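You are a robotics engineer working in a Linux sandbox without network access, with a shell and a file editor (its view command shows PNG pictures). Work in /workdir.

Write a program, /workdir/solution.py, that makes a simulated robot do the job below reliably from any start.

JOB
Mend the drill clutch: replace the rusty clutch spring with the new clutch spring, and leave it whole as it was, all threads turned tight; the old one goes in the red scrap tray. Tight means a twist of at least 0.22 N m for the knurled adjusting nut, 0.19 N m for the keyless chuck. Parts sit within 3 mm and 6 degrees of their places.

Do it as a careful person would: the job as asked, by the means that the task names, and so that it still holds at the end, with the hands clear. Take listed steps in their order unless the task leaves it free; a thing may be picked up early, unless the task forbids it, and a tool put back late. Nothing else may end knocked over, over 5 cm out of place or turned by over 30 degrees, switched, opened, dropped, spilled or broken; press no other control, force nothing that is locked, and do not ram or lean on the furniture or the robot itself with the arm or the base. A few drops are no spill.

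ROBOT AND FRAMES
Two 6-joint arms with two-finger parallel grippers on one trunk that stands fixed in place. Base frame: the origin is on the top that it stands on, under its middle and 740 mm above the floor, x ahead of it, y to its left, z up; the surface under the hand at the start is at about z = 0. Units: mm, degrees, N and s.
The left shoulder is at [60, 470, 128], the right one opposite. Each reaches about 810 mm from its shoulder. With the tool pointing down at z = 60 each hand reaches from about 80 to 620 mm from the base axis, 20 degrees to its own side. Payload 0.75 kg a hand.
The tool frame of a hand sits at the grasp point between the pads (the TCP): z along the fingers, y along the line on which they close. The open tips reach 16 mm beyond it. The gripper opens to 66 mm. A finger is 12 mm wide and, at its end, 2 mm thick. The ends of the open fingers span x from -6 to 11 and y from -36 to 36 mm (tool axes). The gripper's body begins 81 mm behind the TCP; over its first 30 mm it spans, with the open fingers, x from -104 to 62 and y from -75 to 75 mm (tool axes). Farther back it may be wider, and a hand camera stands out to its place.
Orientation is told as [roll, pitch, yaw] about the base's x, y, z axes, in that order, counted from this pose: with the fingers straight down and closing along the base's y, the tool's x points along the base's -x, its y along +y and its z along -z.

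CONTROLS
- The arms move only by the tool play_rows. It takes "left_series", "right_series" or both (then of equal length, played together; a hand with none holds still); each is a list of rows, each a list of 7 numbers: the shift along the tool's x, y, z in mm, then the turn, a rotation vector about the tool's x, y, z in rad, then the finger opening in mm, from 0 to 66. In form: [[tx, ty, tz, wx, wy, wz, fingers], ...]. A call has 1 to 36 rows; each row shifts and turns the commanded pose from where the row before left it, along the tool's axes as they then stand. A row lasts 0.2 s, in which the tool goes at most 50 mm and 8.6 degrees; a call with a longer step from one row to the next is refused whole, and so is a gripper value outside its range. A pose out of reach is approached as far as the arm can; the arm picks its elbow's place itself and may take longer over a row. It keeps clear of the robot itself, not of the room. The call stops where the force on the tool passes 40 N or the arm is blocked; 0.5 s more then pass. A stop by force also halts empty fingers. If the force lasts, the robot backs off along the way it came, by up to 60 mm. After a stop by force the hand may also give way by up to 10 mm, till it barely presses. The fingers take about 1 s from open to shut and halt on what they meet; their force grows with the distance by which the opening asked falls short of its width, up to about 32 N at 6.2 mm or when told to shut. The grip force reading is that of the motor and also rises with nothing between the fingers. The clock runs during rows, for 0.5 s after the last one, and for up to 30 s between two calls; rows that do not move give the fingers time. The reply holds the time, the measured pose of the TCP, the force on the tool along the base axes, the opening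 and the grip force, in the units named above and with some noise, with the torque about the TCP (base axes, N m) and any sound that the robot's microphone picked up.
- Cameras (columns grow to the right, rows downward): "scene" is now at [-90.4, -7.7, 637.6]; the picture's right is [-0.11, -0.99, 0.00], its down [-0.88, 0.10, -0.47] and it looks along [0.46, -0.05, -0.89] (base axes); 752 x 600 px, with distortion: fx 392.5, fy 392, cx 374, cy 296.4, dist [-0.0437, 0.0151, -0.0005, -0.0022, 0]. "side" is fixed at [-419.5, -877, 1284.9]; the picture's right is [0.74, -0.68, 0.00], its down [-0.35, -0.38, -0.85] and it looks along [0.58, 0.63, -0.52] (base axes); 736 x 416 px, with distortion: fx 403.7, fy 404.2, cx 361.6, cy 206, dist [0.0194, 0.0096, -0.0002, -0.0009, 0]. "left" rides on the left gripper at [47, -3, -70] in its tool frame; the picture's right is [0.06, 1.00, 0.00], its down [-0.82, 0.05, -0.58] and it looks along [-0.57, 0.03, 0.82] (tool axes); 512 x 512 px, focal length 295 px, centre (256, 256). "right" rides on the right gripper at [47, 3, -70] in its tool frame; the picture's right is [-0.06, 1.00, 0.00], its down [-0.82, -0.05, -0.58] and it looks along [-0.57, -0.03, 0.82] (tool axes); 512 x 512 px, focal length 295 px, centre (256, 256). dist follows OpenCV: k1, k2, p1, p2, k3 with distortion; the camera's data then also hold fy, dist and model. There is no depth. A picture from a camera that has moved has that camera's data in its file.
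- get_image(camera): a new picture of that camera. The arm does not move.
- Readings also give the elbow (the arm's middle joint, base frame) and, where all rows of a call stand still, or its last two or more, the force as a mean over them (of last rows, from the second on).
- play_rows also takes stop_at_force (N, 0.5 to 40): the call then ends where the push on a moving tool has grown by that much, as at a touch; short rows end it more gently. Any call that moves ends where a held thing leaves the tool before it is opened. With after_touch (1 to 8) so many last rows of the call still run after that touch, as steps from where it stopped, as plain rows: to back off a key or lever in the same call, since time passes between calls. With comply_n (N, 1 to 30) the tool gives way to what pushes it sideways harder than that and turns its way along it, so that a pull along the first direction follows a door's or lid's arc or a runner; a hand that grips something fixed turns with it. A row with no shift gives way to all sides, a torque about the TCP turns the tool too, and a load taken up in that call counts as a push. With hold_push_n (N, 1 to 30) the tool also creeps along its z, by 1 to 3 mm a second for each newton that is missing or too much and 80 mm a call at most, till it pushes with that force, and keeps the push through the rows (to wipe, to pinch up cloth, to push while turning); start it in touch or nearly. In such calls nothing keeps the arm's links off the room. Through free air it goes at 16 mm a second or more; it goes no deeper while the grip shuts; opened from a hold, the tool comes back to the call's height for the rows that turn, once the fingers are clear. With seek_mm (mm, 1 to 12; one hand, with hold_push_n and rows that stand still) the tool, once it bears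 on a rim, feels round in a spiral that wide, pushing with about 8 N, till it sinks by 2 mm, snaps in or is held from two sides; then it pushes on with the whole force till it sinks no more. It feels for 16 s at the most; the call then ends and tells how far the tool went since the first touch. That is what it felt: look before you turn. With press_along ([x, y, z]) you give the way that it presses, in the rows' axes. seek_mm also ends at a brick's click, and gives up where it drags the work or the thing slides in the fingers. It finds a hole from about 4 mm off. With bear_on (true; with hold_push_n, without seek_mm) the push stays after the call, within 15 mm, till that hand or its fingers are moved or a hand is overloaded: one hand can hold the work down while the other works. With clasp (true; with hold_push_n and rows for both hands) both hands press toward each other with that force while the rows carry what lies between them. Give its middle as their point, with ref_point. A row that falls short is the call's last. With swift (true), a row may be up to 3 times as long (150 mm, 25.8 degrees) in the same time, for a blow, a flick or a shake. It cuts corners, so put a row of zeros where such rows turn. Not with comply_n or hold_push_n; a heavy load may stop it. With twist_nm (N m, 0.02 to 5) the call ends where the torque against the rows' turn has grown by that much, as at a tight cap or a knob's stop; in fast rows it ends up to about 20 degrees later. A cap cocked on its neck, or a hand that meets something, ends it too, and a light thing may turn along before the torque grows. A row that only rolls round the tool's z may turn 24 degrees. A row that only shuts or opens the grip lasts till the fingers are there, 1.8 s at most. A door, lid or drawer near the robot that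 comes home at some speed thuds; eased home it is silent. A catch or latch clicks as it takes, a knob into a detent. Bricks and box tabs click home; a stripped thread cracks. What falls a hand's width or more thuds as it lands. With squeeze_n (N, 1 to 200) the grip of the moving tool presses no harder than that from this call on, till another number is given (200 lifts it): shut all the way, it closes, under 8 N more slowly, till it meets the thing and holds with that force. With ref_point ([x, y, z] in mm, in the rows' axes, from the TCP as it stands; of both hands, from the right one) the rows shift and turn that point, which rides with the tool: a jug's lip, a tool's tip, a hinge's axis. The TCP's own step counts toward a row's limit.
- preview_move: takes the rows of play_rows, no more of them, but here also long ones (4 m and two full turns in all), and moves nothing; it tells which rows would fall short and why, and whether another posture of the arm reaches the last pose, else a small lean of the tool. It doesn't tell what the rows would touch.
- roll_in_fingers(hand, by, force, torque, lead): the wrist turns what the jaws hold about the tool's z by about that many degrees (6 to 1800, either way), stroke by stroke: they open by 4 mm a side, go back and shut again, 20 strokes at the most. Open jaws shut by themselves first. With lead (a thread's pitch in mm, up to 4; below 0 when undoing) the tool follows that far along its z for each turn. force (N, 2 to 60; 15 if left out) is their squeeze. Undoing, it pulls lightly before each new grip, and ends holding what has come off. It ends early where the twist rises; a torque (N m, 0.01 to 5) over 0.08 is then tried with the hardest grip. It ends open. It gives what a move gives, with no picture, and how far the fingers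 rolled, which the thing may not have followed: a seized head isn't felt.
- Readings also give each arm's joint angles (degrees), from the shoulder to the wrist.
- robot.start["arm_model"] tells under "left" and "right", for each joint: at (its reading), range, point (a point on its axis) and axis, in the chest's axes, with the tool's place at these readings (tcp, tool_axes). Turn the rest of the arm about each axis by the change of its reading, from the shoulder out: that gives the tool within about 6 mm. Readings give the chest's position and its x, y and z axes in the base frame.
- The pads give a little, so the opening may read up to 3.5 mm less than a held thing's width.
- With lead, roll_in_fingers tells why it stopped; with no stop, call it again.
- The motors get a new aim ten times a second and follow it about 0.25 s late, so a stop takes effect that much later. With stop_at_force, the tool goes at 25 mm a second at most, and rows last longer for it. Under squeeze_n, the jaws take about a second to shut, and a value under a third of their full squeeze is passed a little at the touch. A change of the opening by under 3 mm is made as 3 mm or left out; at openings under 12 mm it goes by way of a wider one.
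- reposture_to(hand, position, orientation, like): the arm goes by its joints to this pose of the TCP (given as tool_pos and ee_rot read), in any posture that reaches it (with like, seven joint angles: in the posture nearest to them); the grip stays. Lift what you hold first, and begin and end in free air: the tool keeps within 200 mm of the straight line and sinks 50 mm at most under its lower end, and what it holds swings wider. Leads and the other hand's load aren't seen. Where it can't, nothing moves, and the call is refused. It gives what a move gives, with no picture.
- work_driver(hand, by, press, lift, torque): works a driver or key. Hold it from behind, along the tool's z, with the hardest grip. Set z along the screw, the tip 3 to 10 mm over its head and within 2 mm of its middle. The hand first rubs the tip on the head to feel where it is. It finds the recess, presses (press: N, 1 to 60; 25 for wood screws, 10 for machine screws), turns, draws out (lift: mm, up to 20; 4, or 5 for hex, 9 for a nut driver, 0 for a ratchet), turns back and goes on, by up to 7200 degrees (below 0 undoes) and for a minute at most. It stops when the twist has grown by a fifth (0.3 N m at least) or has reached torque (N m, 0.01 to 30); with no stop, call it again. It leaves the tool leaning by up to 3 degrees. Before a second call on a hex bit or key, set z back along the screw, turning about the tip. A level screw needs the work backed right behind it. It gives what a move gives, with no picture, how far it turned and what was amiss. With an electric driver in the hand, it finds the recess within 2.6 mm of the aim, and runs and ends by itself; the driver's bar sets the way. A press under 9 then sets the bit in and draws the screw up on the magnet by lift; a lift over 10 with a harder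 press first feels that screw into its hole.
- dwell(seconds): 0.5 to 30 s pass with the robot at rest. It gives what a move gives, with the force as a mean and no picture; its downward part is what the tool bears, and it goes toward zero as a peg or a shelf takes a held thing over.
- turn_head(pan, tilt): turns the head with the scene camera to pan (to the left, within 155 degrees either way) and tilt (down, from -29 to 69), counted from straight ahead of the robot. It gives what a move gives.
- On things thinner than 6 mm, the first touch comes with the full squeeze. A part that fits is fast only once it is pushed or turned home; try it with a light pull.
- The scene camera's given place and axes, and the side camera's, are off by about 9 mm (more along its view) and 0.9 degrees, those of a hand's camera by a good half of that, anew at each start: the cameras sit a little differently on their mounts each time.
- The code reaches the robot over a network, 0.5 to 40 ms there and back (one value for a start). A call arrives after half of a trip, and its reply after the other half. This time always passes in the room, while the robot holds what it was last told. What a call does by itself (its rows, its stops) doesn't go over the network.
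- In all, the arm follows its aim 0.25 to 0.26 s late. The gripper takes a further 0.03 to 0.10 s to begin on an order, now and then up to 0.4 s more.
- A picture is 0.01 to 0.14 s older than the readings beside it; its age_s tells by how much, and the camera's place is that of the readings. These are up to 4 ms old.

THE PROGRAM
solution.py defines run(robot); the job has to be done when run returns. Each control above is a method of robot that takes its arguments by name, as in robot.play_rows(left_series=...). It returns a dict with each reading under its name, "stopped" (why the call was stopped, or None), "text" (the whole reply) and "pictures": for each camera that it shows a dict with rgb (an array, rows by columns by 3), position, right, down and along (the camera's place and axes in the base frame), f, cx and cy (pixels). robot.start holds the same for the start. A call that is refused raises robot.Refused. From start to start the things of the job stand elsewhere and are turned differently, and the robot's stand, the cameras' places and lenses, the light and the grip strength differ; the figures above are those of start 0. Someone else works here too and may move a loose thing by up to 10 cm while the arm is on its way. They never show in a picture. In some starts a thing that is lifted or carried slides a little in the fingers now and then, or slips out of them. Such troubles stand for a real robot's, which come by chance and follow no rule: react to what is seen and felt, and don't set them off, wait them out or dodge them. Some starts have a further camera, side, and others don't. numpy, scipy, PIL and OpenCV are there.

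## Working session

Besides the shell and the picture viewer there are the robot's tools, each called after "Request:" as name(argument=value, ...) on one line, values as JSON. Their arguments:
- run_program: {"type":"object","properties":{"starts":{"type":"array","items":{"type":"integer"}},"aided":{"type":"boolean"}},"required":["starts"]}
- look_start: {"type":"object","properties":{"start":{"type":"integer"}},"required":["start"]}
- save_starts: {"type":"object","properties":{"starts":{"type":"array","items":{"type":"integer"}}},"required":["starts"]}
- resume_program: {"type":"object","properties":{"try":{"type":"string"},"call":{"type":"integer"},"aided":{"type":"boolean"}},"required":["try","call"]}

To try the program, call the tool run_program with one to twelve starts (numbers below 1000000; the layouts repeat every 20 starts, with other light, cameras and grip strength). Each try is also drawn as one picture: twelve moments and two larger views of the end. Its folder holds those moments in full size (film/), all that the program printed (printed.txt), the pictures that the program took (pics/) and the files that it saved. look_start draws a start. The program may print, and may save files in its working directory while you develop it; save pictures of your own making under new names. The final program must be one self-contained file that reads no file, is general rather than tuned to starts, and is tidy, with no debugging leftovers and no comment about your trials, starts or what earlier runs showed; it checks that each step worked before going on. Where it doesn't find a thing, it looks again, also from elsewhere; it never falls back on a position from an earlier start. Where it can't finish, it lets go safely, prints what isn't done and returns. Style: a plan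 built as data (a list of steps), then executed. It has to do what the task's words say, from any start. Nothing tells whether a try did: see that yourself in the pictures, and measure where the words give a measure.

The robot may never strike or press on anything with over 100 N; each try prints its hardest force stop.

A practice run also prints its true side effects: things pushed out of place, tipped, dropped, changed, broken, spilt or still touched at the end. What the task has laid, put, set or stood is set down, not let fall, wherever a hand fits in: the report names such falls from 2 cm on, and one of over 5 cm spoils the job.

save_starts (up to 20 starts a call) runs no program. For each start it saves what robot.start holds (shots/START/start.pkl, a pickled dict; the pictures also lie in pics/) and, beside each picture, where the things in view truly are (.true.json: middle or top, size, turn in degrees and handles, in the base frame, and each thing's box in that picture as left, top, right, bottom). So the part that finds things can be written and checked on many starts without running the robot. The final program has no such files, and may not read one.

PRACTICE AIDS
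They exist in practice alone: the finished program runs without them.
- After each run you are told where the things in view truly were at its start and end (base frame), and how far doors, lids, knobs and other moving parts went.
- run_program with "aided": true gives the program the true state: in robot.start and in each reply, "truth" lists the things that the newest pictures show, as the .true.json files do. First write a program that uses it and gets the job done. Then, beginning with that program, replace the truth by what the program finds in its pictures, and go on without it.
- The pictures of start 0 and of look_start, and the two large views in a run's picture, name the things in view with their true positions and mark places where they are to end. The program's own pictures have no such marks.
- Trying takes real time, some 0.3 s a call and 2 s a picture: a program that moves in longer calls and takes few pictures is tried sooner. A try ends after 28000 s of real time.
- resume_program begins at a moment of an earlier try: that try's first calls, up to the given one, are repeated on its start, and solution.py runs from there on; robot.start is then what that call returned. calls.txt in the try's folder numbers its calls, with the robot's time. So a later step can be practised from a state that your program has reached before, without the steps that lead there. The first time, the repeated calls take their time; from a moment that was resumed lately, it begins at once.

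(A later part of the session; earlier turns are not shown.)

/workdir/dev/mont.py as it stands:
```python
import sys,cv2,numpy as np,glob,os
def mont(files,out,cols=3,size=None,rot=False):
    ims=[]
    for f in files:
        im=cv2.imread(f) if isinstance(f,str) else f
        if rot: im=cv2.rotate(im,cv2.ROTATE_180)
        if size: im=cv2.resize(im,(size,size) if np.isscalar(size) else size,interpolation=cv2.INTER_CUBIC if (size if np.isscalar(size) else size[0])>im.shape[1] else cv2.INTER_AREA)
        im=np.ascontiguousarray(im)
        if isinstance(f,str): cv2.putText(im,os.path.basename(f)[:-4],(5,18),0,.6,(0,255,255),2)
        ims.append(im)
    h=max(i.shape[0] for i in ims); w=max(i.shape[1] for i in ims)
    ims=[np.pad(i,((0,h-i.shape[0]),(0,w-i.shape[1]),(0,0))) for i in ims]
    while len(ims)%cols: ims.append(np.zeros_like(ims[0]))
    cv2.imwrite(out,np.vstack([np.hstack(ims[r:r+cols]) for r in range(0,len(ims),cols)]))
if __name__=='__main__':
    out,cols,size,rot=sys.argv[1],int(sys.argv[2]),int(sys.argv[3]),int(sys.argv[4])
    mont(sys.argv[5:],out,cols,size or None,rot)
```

View /workdir/pics/a.png

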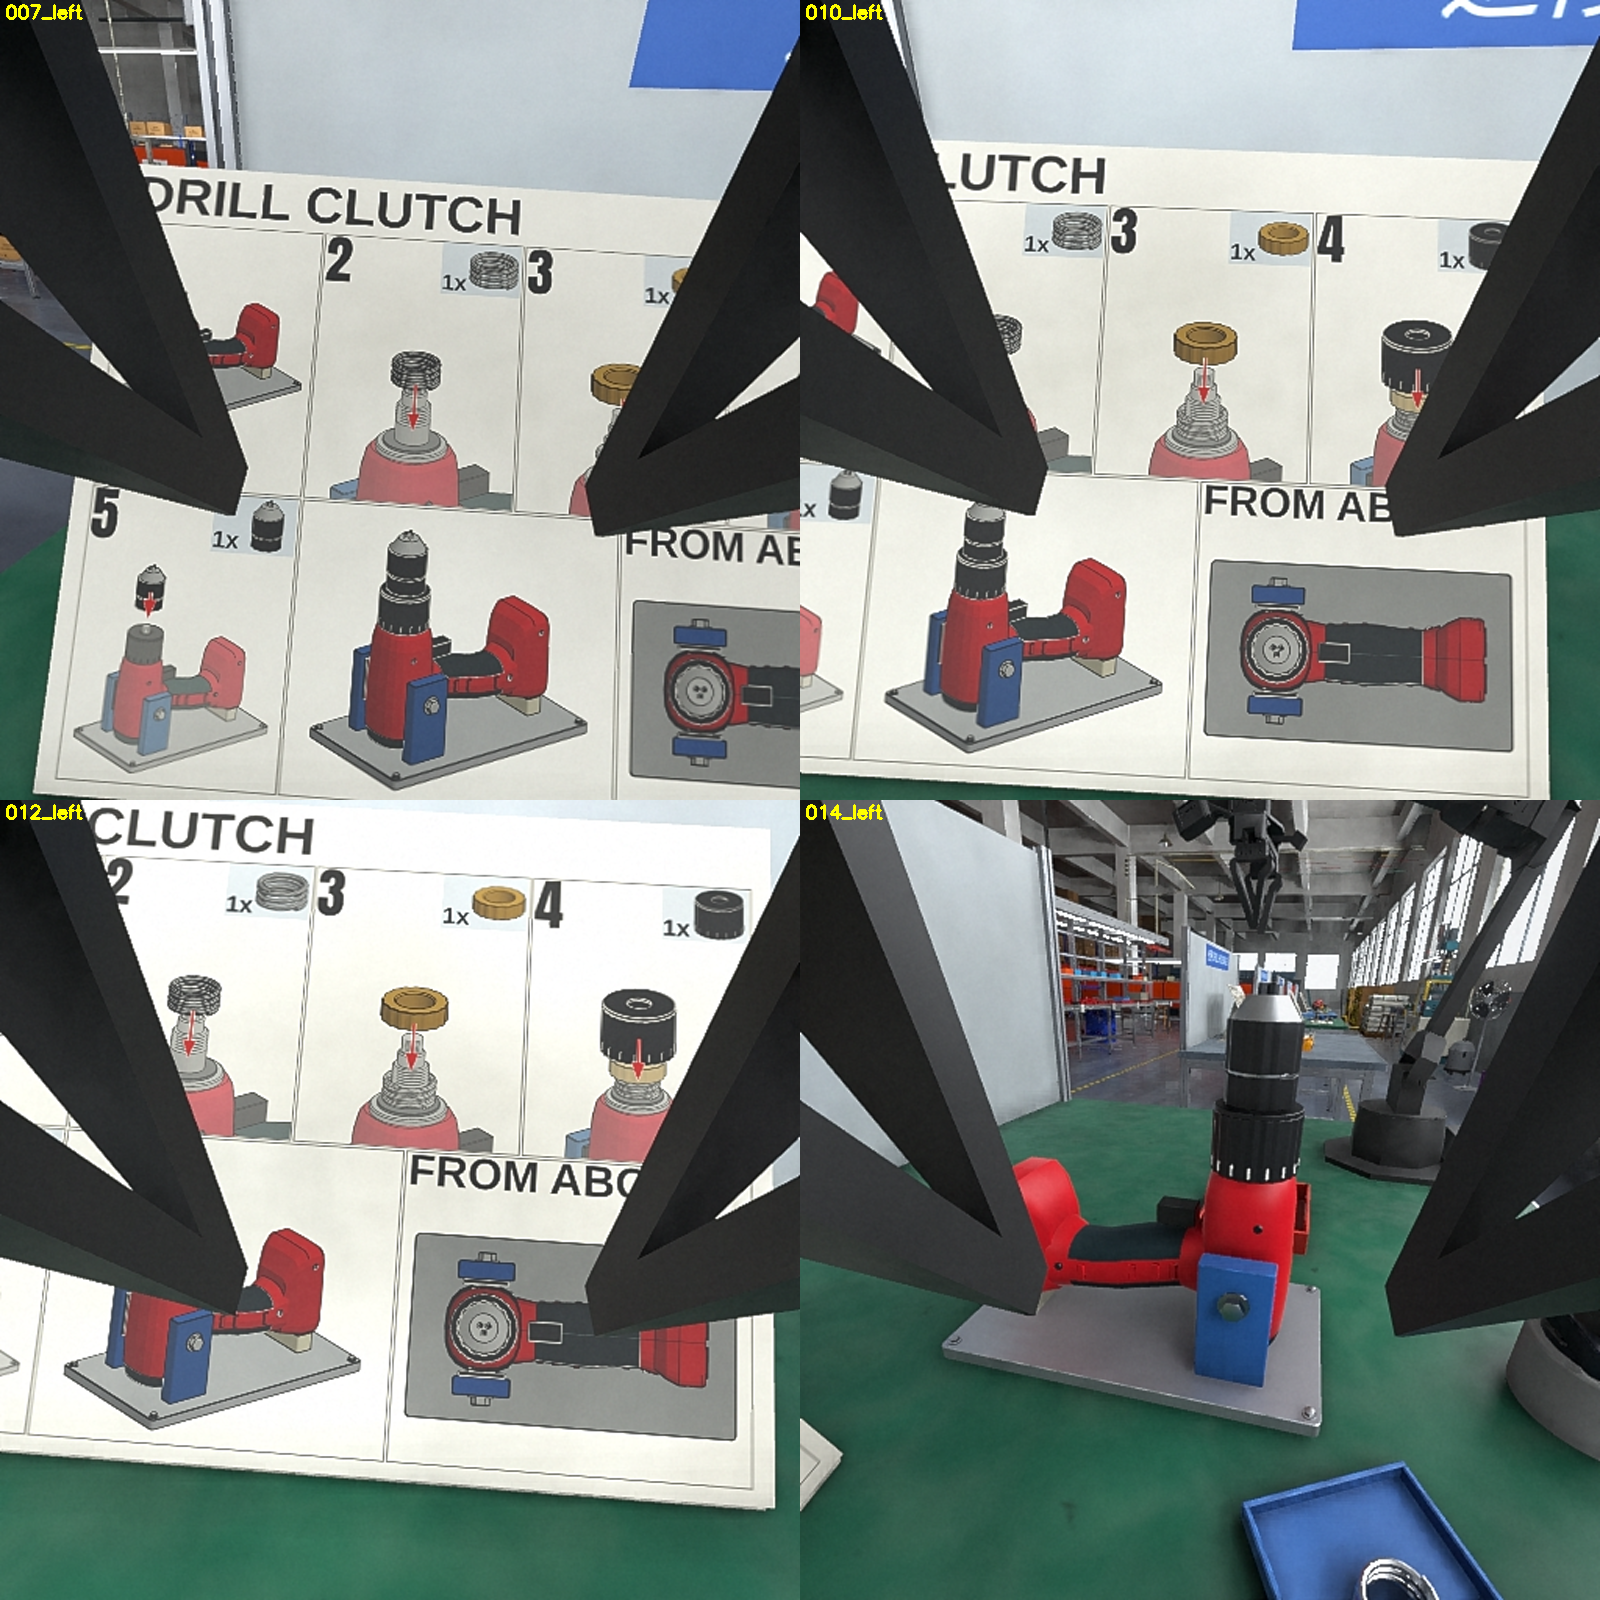

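View /workdir/pics/b.png

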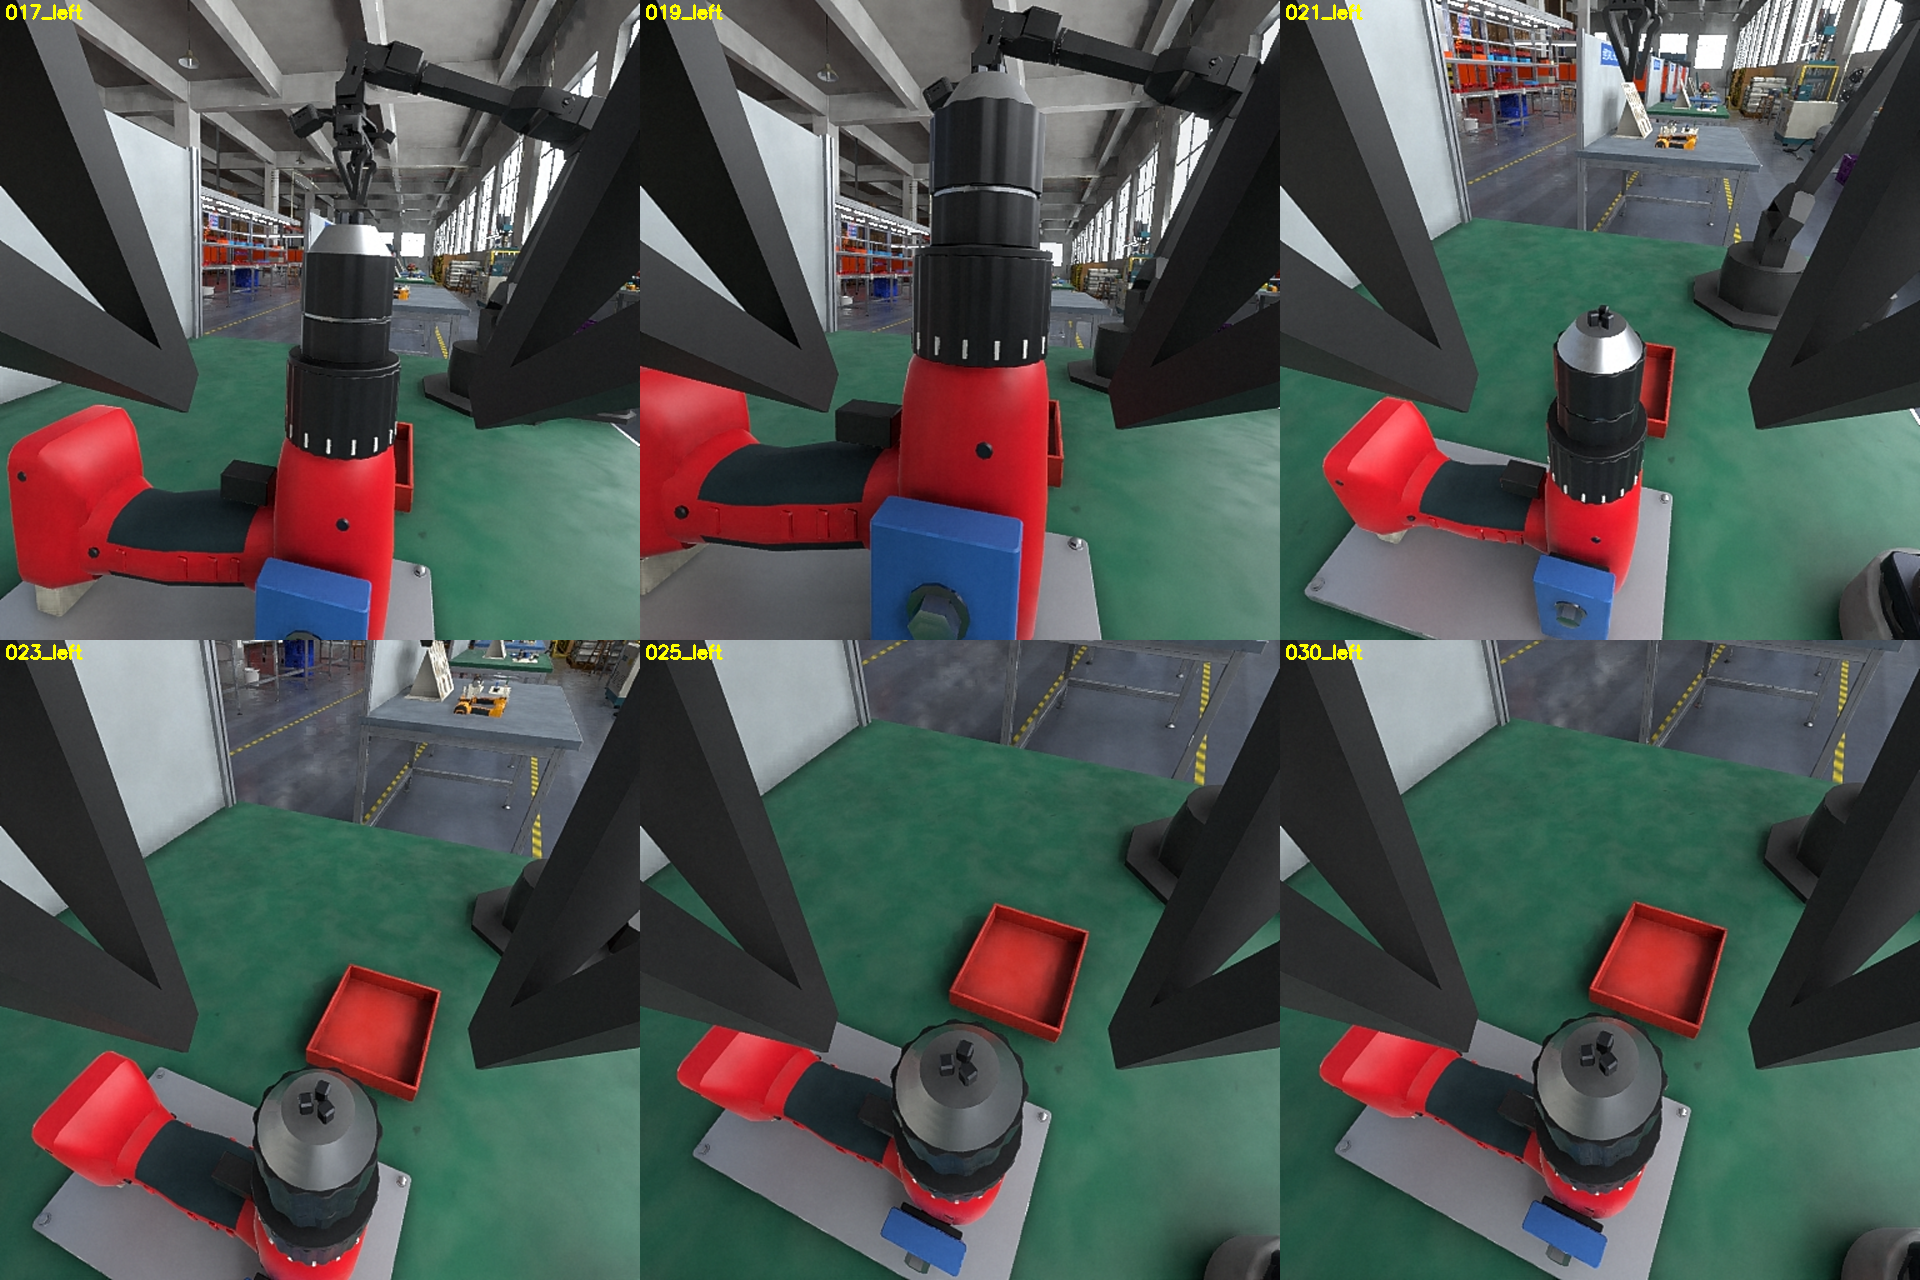

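```bash
cd /workdir/dev; cat > base1.py <<'EOF'
import numpy as np, cv2, pickle, time
from scipy.spatial.transform import Rotation as Rot
R0=np.diag([-1.,1,-1])
def rpy2R(rpy): return Rot.from_euler('xyz',rpy,degrees=True).as_matrix()@R0
def R2rpy(R): return Rot.from_matrix(R@R0).as_euler('xyz',degrees=True)
class Dev:
    def __init__(s,robot):
        s.r=robot; s.last=robot.start; s.log=[]; s.n=0
        s.w={h:robot.start[h+'_width'] for h in('left','right')}
        s.cmd={h:s.pose(h) for h in('left','right')}
    def sync(s,h): s.cmd[h]=s.pose(h)
    def pose(s,h): return np.array(s.last[h+'_tool_pos'],float), rpy2R(s.last[h+'_ee_rot'])
    def call(s,name,**k):
        try: o=getattr(s.r,name)(**k)
        except s.r.Refused as e:
            print('REFUSED',name,e); return None
        if 'left_tool_pos' in o: s.last=o
        s.n+=1
        s.log.append((name,k,{a:b for a,b in o.items()},dict(s.cmd)))
        return o
    def extra(s,o):
        return [l for l in o['text'].split('\n') if not any(l.startswith(k) for k in('left_','right_','chest','clock','head','left joints','right joints'))]
    def show(s,h,tag=''):
        o=s.last
        print(s.n,tag,'t',o['clock'],h[0],'p',o[h+'_tool_pos'],'r',o[h+'_ee_rot'],'F',o[h+'_force'],'T',o[h+'_torque'],'w',o[h+'_width'],o[h+'_grip_force'],'q',o[h+'_joint angles'],o['stopped'],s.extra(o))
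    def rows(s,h,p,R,w=None,step=30,dstep=6):
        p0,R0_=s.cmd[h]
        if w is not None: s.w[h]=w
        rv=Rot.from_matrix(R0_.T@R).as_rotvec()
        n=int(max(1,np.ceil(np.linalg.norm(p-p0)/step),np.ceil(np.degrees(np.linalg.norm(rv))/dstep)))
        out=[]
        for i in range(n):
            Ri=R0_@Rot.from_rotvec(rv*i/n).as_matrix()
            out.append([*map(float,Ri.T@(p-p0)/n),*map(float,rv/n),float(s.w[h])])
        s.cmd[h]=(p,R)
        return out
    def go(s,h,p,rpy,w=None,step=30,dstep=6,tag='',wait=0,**k):
        R=rpy2R(rpy) if np.ndim(rpy)==1 else rpy
        rows=s.rows(h,np.array(p,float),R,w,step,dstep)+[[0,0,0,0,0,0,float(s.w[h])]]*wait
        for i in range(0,len(rows),36):
            o=s.call('play_rows',**{h+'_series':rows[i:i+36]},**k)
        s.show(h,tag+' go %s %s'%(np.round(p,1),np.round(R2rpy(R),1)))
        return o
    def rel(s,h,dp,w=None,**k):
        return s.go(h,s.cmd[h][0]+np.array(dp,float),s.cmd[h][1],w,**k)
    def grip(s,h,w,**k):
        s.w[h]=w
        o=s.call('play_rows',**{h+'_series':[[0,0,0,0,0,0,w]]},**k); s.show(h,'grip %s'%w); return o
    def roll(s,h,**k):
        o=s.call('roll_in_fingers',hand=h,**k); s.show(h,'roll %s'%k); return o
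    def pic(s,c,tr=()):
        o=s.call('get_image',camera=c)
        for t in o.get('truth',[]):
            if any(k in t['name'] for k in tr): print('   truth',t)
        return o['pictures'][c]
    def save(s):
        pickle.dump(s.log,open('log.pkl','wb'))
EOF
cat base1.py > ../solution.py; cat >> ../solution.py <<'EOF'
def run(robot):
    d=Dev(robot)
    L='left'
    d.go('right',[240,-170,200],[0,-45,85]); 
    d.go(L,[220,150,300],[0,-5,-70])
    d.go(L,[230,0,268],[0,0,-70],wait=3); d.pic(L); d.pic('right')
    o=d.call('preview_move',left_series=[[0,0,10,0,0,0,66]]); print(o)
    for z in (255,245,235,225,215,208):
        d.go(L,[230,0,z],[0,0,-70],step=5)
    d.rel(L,[0,0,0],wait=3)
    d.pic(L); d.pic('right')
    d.grip(L,0); d.pic(L,['chuck']); d.pic('right')
    for i in range(6):
        o=d.roll(L,by=-360,lead=-1.5,force=40); d.pic('right',['chuck'])
        if d.last['left_width']<43: break
    d.pic(L)
    d.save()
EOF
```

```text
(no output)
```

Request:
run_program(starts=[0], aided=true)

```text
start 0: the program ran to its end; ended at 103 s after 23 calls; force stops 0; side effects: rw chuck is still touched; picture: runs/003_start0/film.png
truly, at the start (base frame, mm): clutch spring middle [145.0, 151.0, 12.0], turned -62.0 degrees; clutch collar middle [230.0, 0.0, 154.0], turned -90.0 degrees; keyless chuck middle [230.0, 0.0, 206.0], turned -90.0 degrees; red scrap tray top [240.0, -200.0, 4.0], turned -90.0 degrees; leaflet middle [473.0, 371.0, 133.0], turned -79.0 degrees; scrap tray middle [240.0, -200.0, 13.0], turned -90.0 degrees
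truly, at the end (base frame, mm): clutch spring middle [145.0, 151.0, 12.0], turned -62.0 degrees; clutch collar middle [230.0, 0.0, 154.0], turned -89.0 degrees; keyless chuck middle [230.0, 0.0, 206.0], turned 37.0 degrees; red scrap tray top [240.0, -200.0, 4.0], turned -90.0 degrees; scrap tray middle [240.0, -200.0, 13.0], turned -90.0 degrees; spares tray middle [145.0, 151.0, 6.0], turned -62.0 degrees
.5, 229.2] r [0.8, 1.9, -70.0] F [8.5, -22.3, 8.9] T [0.26, 0.11, 0.01] w 66.0 0.1 q [70.3, 36.4, 0.0, 35.2, -0.8, 110.4, -0.1] None []
9  go [230   0 235] [  0.   0. -70.] t 12.3 l p [232.5, -2.8, 219.8] r [0.8, 1.9, -70.1] F [7.1, -22.1, 7.5] T [0.24, 0.08, -0.04] w 66.0 0.1 q [70.3, 34.9, 0.0, 39.7, -0.8, 107.3, -0.1] None []
10  go [230   0 225] [  0.   0. -70.] t 13.2 l p [232.4, -2.1, 209.2] r [0.8, 1.9, -70.1] F [8.1, -20.6, 6.7] T [0.23, 0.09, 0.01] w 66.0 0.0 q [70.3, 33.8, 0.0, 43.8, -0.8, 104.4, -0.1] None []
11  go [230   0 215] [  0.   0. -70.] t 14.2 l p [232.1, -1.7, 198.9] r [0.8, 1.9, -70.1] F [7.8, -21.2, 6.4] T [0.27, 0.04, 0.01] w 66.0 0.1 q [70.3, 33.1, 0.0, 47.0, -0.8, 101.9, -0.1] None []
12  go [230   0 208] [  0.   0. -70.] t 15.1 l p [232.0, -1.5, 192.8] r [0.8, 1.9, -70.1] F [7.2, -20.8, 5.8] T [0.26, 0.07, 0.01] w 66.0 0.2 q [70.3, 32.6, 0.0, 48.9, -0.8, 100.4, 0.0] None []
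13  go [230.   0. 208.] [  0.   0. -70.] t 16.4 l p [232.0, -1.4, 193.0] r [0.8, 1.9, -70.1] F [6.2, -16.7, 3.9] T [0.28, 0.1, 0.02] w 66.0 0.1 q [70.3, 32.6, 0.0, 49.0, -0.8, 100.4, 0.0] None []
16 grip 0 t 18.1 l p [232.5, -1.2, 193.2] r [0.9, 1.8, -70.1] F [6.1, -18.4, 3.3] T [0.34, 0.09, -0.01] w 40.0 32.0 q [70.2, 32.6, 0.0, 49.0, -0.9, 100.3, -0.1] None []
   truth {'name': 'keyless chuck', 'centre': [230.0, 0.0, 206.0], 'size': [42.0, 42.0, 63.0], 'yaw': -90.0, 'tilt': 0, 'foot_top_z': [174.0, 237.0]}
19 roll {'by': -360, 'lead': -1.5, 'force': 40} t 74.7 l p [231.8, 1.4, 229.2] r [-0.3, -2.3, 105.4] F [-2.3, 6.7, -7.2] T [-0.25, -0.14, 0.0] w 66.0 0.1 q [70.1, 34.9, 0.0, 38.0, -0.5, 109.4, 175.3] the force on the tool changed by as much as was asked; the commanded pose is now the measured one ['stopped: the force on the tool changed by as much as was asked; the commanded pose is now the measured one', 'fingers rolled: -126.0', 'strokes: 4']
   truth {'name': 'keyless chuck', 'centre': [230.0, 0.0, 206.0], 'size': [42.0, 42.0, 63.0], 'yaw': 37.0, 'tilt': 0, 'foot_top_z': [175.0, 238.0]}
21 roll {'by': -360, 'lead': -1.5, 'force': 40} t 103.3 l p [231.9, 0.6, 224.7] r [-0.3, -2.6, 105.5] F [-5.1, 12.3, -0.5] T [-0.28, -0.2, 0.01] w 41.2 31.4 q [70.1, 35.1, 0.0, 38.5, -0.5, 109.0, 175.3] the arm has no room for the strokes ['fingers rolled: -3.0', 'strokes: 3', 'stopped: the arm has no room for the strokes']
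   truth {'name': 'keyless chuck', 'centre': [230.0, 0.0, 206.0], 'size': [42.0, 42.0, 63.0], 'yaw': 37.0, 'tilt': 0, 'foot_top_z': [175.0, 238.0]}
```

```bash
cd /workdir/runs; ls; cat $(ls -d */ | tail -1)printed.txt; ls $(ls -d */ | tail -1)pics/*.png
```

```text
002_start0
003_start0
1  go [ 240 -170  200] [  0. -45.  85.] t 3.8 r p [241.7, -171.8, 199.7] r [-1.1, -44.5, 85.7] F [1.5, 0.4, 3.1] T [-0.13, 0.05, 0.13] w 66.0 0.0 q [43.5, -21.9, 0.0, 128.6, 40.7, 44.4, -64.3] None []
2  go [220 150 300] [  0.  -5. -70.] t 6.7 l p [220.4, 154.2, 297.1] r [0.4, -3.9, -69.7] F [-3.6, 7.7, -6.0] T [0.01, 0.05, 0.0] w 66.0 0.1 q [63.1, -2.2, 0.0, 79.5, 0.0, 98.8, -6.7] None []
3  go [230   0 268] [  0.   0. -70.] t 9.2 l p [231.6, -1.0, 263.5] r [0.7, 0.6, -70.0] F [-3.0, 10.0, -4.6] T [-0.25, -0.05, -0.08] w 66.0 0.0 q [70.2, 42.1, 0.0, 17.4, -0.8, 121.2, -0.2] None []
{'stopped': None, 'text': 'every row is in reach', 'every row is in reach': '', 'truth': [{'name': 'clutch spring', 'centre': [145.0, 151.0, 12.0], 'size': [32.0, 32.0, 16.0], 'yaw': -62.0, 'tilt': 0, 'foot_top_z': [4.0, 20.0]}, {'name': 'clutch collar', 'centre': [230.0, 0.0, 154.0], 'size': [53.0, 53.0, 39.0], 'yaw': -90.0, 'tilt': 0, 'foot_top_z': [134.0, 173.0]}, {'name': 'keyless chuck', 'centre': [230.0, 0.0, 206.0], 'size': [42.0, 42.0, 63.0], 'yaw': -90.0, 'tilt': 0, 'foot_top_z': [174.0, 237.0]}, {'name': 'red scrap tray', 'top': [240.0, -200.0, 4.0], 'size': [122.0, 102.0], 'yaw': -90.0}, {'name': 'scrap tray', 'centre': [240.0, -200.0, 13.0], 'size': [130.0, 110.0, 25.0], 'yaw': -90.0, 'tilt': 0, 'foot_top_z': [0.0, 25.0]}, {'name': 'spares tray', 'centre': [145.0, 151.0, 6.0], 'size': [110.0, 90.0, 12.0], 'yaw': -62.0, 'tilt': 0, 'foot_top_z': [0.0, 12.0]}], 'pictures': {}}
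7  go [230   0 255] [  0.   0. -70.] t 10.5 l p [232.6, -3.3, 239.2] r [0.7, 2.0, -70.1] F [8.4, -22.7, 9.1] T [0.28, 0.12, 0.01] w 66.0 0.1 q [70.3, 38.4, 0.0, 29.6, -0.8, 114.1, -0.2] None []
8  go [230   0 245] [  0.   0. -70.] t 11.4 l p [232.7, -3.5, 229.2] r [0.8, 1.9, -70.0] F [8.5, -22.3, 8.9] T [0.26, 0.11, 0.01] w 66.0 0.1 q [70.3, 36.4, 0.0, 35.2, -0.8, 110.4, -0.1] None []
9  go [230   0 235] [  0.   0. -70.] t 12.3 l p [232.5, -2.8, 219.8] r [0.8, 1.9, -70.1] F [7.1, -22.1, 7.5] T [0.24, 0.08, -0.04] w 66.0 0.1 q [70.3, 34.9, 0.0, 39.7, -0.8, 107.3, -0.1] None []
10  go [230   0 225] [  0.   0. -70.] t 13.2 l p [232.4, -2.1, 209.2] r [0.8, 1.9, -70.1] F [8.1, -20.6, 6.7] T [0.23, 0.09, 0.01] w 66.0 0.0 q [70.3, 33.8, 0.0, 43.8, -0.8, 104.4, -0.1] None []
11  go [230   0 215] [  0.   0. -70.] t 14.2 l p [232.1, -1.7, 198.9] r [0.8, 1.9, -70.1] F [7.8, -21.2, 6.4] T [0.27, 0.04, 0.01] w 66.0 0.1 q [70.3, 33.1, 0.0, 47.0, -0.8, 101.9, -0.1] None []
12  go [230   0 208] [  0.   0. -70.] t 15.1 l p [232.0, -1.5, 192.8] r [0.8, 1.9, -70.1] F [7.2, -20.8, 5.8] T [0.26, 0.07, 0.01] w 66.0 0.2 q [70.3, 32.6, 0.0, 48.9, -0.8, 100.4, 0.0] None []
13  go [230.   0. 208.] [  0.   0. -70.] t 16.4 l p [232.0, -1.4, 193.0] r [0.8, 1.9, -70.1] F [6.2, -16.7, 3.9] T [0.28, 0.1, 0.02] w 66.0 0.1 q [70.3, 32.6, 0.0, 49.0, -0.8, 100.4, 0.0] None []
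16 grip 0 t 18.1 l p [232.5, -1.2, 193.2] r [0.9, 1.8, -70.1] F [6.1, -18.4, 3.3] T [0.34, 0.09, -0.01] w 40.0 32.0 q [70.2, 32.6, 0.0, 49.0, -0.9, 100.3, -0.1] None []
   truth {'name': 'keyless chuck', 'centre': [230.0, 0.0, 206.0], 'size': [42.0, 42.0, 63.0], 'yaw': -90.0, 'tilt': 0, 'foot_top_z': [174.0, 237.0]}
19 roll {'by': -360, 'lead': -1.5, 'force': 40} t 74.7 l p [231.8, 1.4, 229.2] r [-0.3, -2.3, 105.4] F [-2.3, 6.7, -7.2] T [-0.25, -0.14, 0.0] w 66.0 0.1 q [70.1, 34.9, 0.0, 38.0, -0.5, 109.4, 175.3] the force on the tool changed by as much as was asked; the commanded pose is now the measured one ['stopped: the force on the tool changed by as much as was asked; the commanded pose is now the measured one', 'fingers rolled: -126.0', 'strokes: 4']
   truth {'name': 'keyless chuck', 'centre': [230.0, 0.0, 206.0], 'size': [42.0, 42.0, 63.0], 'yaw': 37.0, 'tilt': 0, 'foot_top_z': [175.0, 238.0]}
21 roll {'by': -360, 'lead': -1.5, 'force': 40} t 103.3 l p [231.9, 0.6, 224.7] r [-0.3, -2.6, 105.5] F [-5.1, 12.3, -0.5] T [-0.28, -0.2, 0.01] w 41.2 31.4 q [70.1, 35.1, 0.0, 38.5, -0.5, 109.0, 175.3] the arm has no room for the strokes ['fingers rolled: -3.0', 'strokes: 3', 'stopped: the arm has no room for the strokes']
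   truth {'name': 'keyless chuck', 'centre': [230.0, 0.0, 206.0], 'size': [42.0, 42.0, 63.0], 'yaw': 37.0, 'tilt': 0, 'foot_top_z': [175.0, 238.0]}
003_start0/pics/000_left.png
003_start0/pics/000_right.png
003_start0/pics/000_scene.png
003_start0/pics/000_side.png
003_start0/pics/005_left.png
003_start0/pics/006_right.png
003_start0/pics/016_left.png
003_start0/pics/017_right.png
003_start0/pics/020_left.png
003_start0/pics/021_right.png
003_start0/pics/024_right.png
003_start0/pics/027_right.png
003_start0/pics/028_left.png
```

```bash
cd /workdir; P=runs/003_start0/pics; python3 dev/mont.py pics/a.png 3 640 1 $P/0{05_left,06_right,16_left,17_right,20_left,21_right,24_right,27_right,28_left}.png; cat runs/003_start0/calls.txt | tail -8
```

```text
16 18.1 s play_rows
17 18.1 s get_image
18 18.2 s get_image
19 74.7 s roll_in_fingers
20 74.7 s get_image
21 103.3 s roll_in_fingers
22 103.3 s get_image
23 103.3 s get_image
```

View /workdir/pics/a.png

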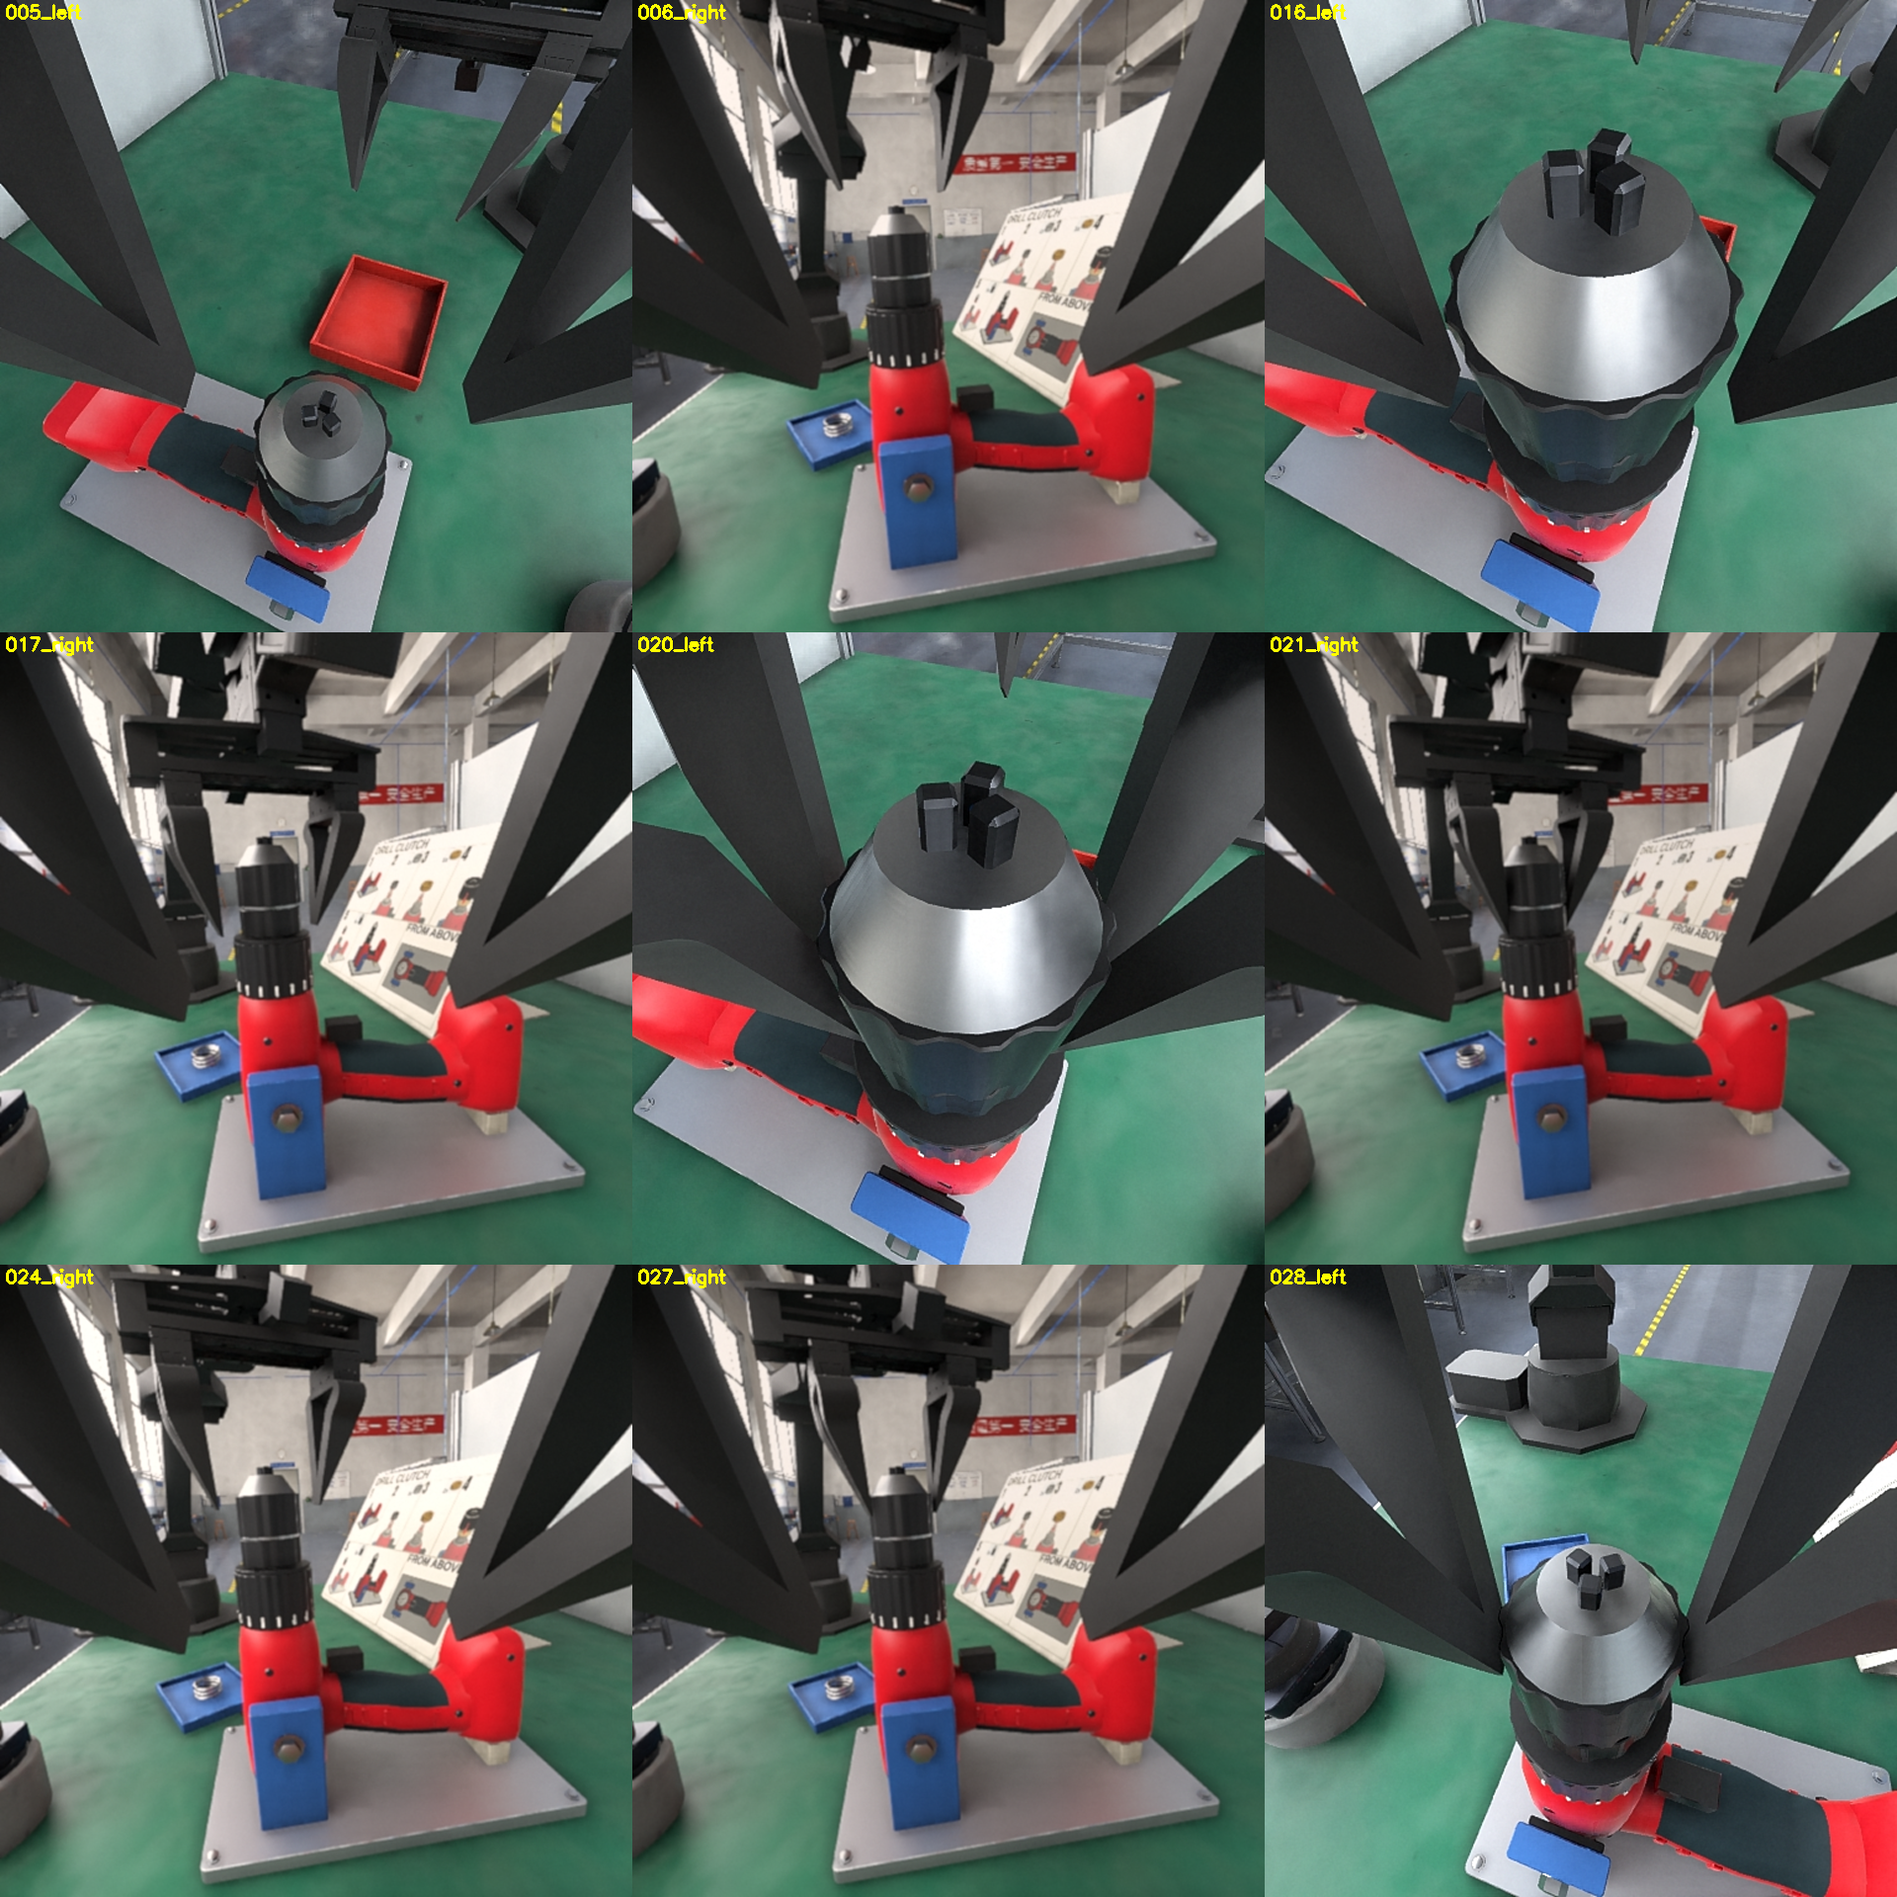

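```bash
cd /workdir/dev; cat > kin.py <<'EOF'
import numpy as np,pickle
from scipy.spatial.transform import Rotation as Rot
R0=np.diag([-1.,1,-1])
def rpy2R(rpy): return Rot.from_euler('xyz',rpy,degrees=True).as_matrix()@R0
def R2rpy(R): return Rot.from_matrix(R@R0).as_euler('xyz',degrees=True)
IDX=[0,1,3,4,5,6]
class Chain:
    def __init__(s,start,h):
        m=start['arm_model'][h]; c=np.array([0,0,128.])
        s.at=np.array(m['at'])[IDX]; s.pt=np.array(m['point'])[IDX]+c
        s.ax=np.array(m['axis'])[IDX]; s.ax/=np.linalg.norm(s.ax,axis=1)[:,None]
        s.tcp=np.array(m['tcp'])+c; s.R=Rot.from_matrix(np.array(m['tool_axes']).T).as_matrix()
    def fk(s,q):
        R=np.eye(3); t=np.zeros(3); ax=[];pt=[]
        for i in range(6):
            ax.append(R@s.ax[i]); pt.append(R@s.pt[i]+t)
            Ri=Rot.from_rotvec(s.ax[i]*np.radians(q[i]-s.at[i])).as_matrix()
            t=t+R@(s.pt[i]-Ri@s.pt[i]); R=R@Ri
        p=R@s.tcp+t; ax=np.array(ax); pt=np.array(pt)
        J=np.vstack([np.cross(ax,p-pt).T,ax.T])
        return p,R@s.R,J
    def ik(s,p,R,q):
        q=np.array(q,float)
        for _ in range(50):
            p1,R1,J=s.fk(q)
            e=np.r_[p-p1,200*Rot.from_matrix(R@R1.T).as_rotvec()]
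            J=J.copy(); J[3:]*=200
            d=np.linalg.solve(J.T@J+1*np.eye(6),J.T@e)
            q+=np.degrees(np.clip(d,-.2,.2))
            if np.abs(d).max()<1e-6: break
        return q
EOF
cat > an1.py <<'EOF'
from kin import *
import sys
np.set_printoptions(precision=2,suppress=True,linewidth=220)
st=pickle.load(open('../shots/0/start.pkl','rb'))
log=pickle.load(open(sys.argv[1]+'/log.pkl','rb'))
h='left'; C=Chain(st,h); qp=C.at
for name,k,o,cmd in log:
    if name!='play_rows' or h+'_series' not in k: continue
    q=np.array(o[h+'_joint angles'])[IDX]
    p,R,J=C.fk(q)
    qc=C.ik(*cmd[h],q)
    W=np.r_[np.array(o[h+'_force'])/1000,o[h+'_torque']]
    print('fkerr',p-o[h+'_tool_pos'],'dqc',qc-qp,'q-qc',q-qc,'tau',J.T@W)
    qp=qc
EOF
python3 an1.py ../runs/003_start0
```

```text
fkerr [-0.05 -0.21 -0.33] dqc [ 63.15  17.03 -12.2    0.69 -10.46  -6.65] q-qc [-0.01 -0.11  0.71 -0.6   0.41  0.12] tau [-0.1   0.72  3.   -0.01  1.81  0.  ]
fkerr [ 0.55 -0.02 -0.29] dqc [  7.01  42.71 -59.6   -0.6   21.85   6.9 ] q-qc [ 0.08  1.47 -1.79 -0.8   0.96 -0.28] tau [-0.23  0.65  1.42 -0.03  1.82 -0.08]
fkerr [-0.28 -0.31 -0.3 ] dqc [ 0.   -4.64 11.46  0.   -6.82 -0.  ] q-qc [ 0.18  2.41 -1.05 -0.8   0.68 -0.28] tau [-0.08 -1.6  -4.27 -0.03 -4.46  0.  ]
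fkerr [-0.38  0.1   0.02] dqc [ 0.   -1.84  5.35  0.   -3.51 -0.  ] q-qc [ 0.18  2.25 -0.79 -0.8   0.49 -0.18] tau [-0.19 -1.79 -4.69 -0.08 -4.42  0.  ]
fkerr [-0.32 -0.06  0.23] dqc [ 0.  -1.3  4.3  0.  -3.  -0. ] q-qc [ 0.18  2.05 -0.6  -0.8   0.39 -0.17] tau [ 0.49 -1.39 -4.65  0.15 -4.33 -0.04]
fkerr [-0.42 -0.11 -0.21] dqc [ 0.   -0.98  3.67  0.   -2.69 -0.  ] q-qc [ 0.18  1.93 -0.17 -0.8   0.18 -0.17] tau [-0.29 -1.33 -4.66 -0.13 -4.13  0.01]
fkerr [-0.13 -0.38 -0.13] dqc [ 0.   -0.74  3.23  0.   -2.49 -0.  ] q-qc [ 0.18  1.97 -0.2  -0.8   0.17 -0.17] tau [-0.05 -1.35 -4.92 -0.1  -4.2   0.01]
fkerr [-0.15 -0.2   0.58] dqc [ 0.   -0.41  2.06  0.   -1.65 -0.  ] q-qc [ 0.18  1.88 -0.35 -0.8   0.32 -0.07] tau [ 0.17 -1.2  -4.83  0.02 -4.09  0.01]
fkerr [-0.25 -0.05 -0.12] dqc [ 0. -0.  0. -0. -0. -0.] q-qc [ 0.18  1.88 -0.25 -0.8   0.32 -0.07] tau [-0.07 -0.5  -3.61 -0.05 -3.23  0.01]
fkerr [ 0.52 -0.16 -0.33] dqc [-0. -0.  0. -0. -0. -0.] q-qc [ 0.08  1.88 -0.25 -0.9   0.22 -0.17] tau [ 0.32 -0.05 -3.63  0.07 -3.5  -0.02]
```

```bash
cd /workdir/dev; cat > an2.py <<'EOF'
import numpy as np,cv2,pickle
s=pickle.load(open('../shots/0/start.pkl','rb'))
c=s['pictures']['scene']
K=np.array([[c['f'],0,c['cx']],[0,c['fy'],c['cy']],[0,0,1]])
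def back(u,v,z):
    n=cv2.undistortPoints(np.array([[[u,v]]],float),K,c['dist'])[0,0]
    d=c['right']*n[0]+c['down']*n[1]+c['along']
    return c['position']+d*(z-c['position'][2])/d[2]
for p in [(311,211),(380,209),(395,321),(315,326)]: print(back(*p,8).round())
for p in [(422,253),(490,250),(504,306),(427,310)]: print(back(*p,25).round())
ims=[]
for i in range(20):
    s=pickle.load(open(f'../shots/{i}/start.pkl','rb'))
    for h in ('left','right'):
        ims.append(cv2.rotate(s['pictures'][h]['rgb'][:,:,::-1].copy(),cv2.ROTATE_180))
from mont import mont
mont(ims,'../pics/a.png',8,250)
im=cv2.imread('../shots/0/pics/000_scene.png')[170:400,210:520]
cv2.imwrite('../pics/b.png',cv2.resize(im,None,fx=4,fy=4,interpolation=cv2.INTER_CUBIC))
EOF
python3 an2.py
```

```text
[450.  62.   8.]
[439. -79.   8.]
[186. -75.   8.]
[192.  64.   8.]
[ 311. -143.   25.]
[ 304. -272.   25.]
[ 186. -268.   25.]
[ 193. -132.   25.]
```

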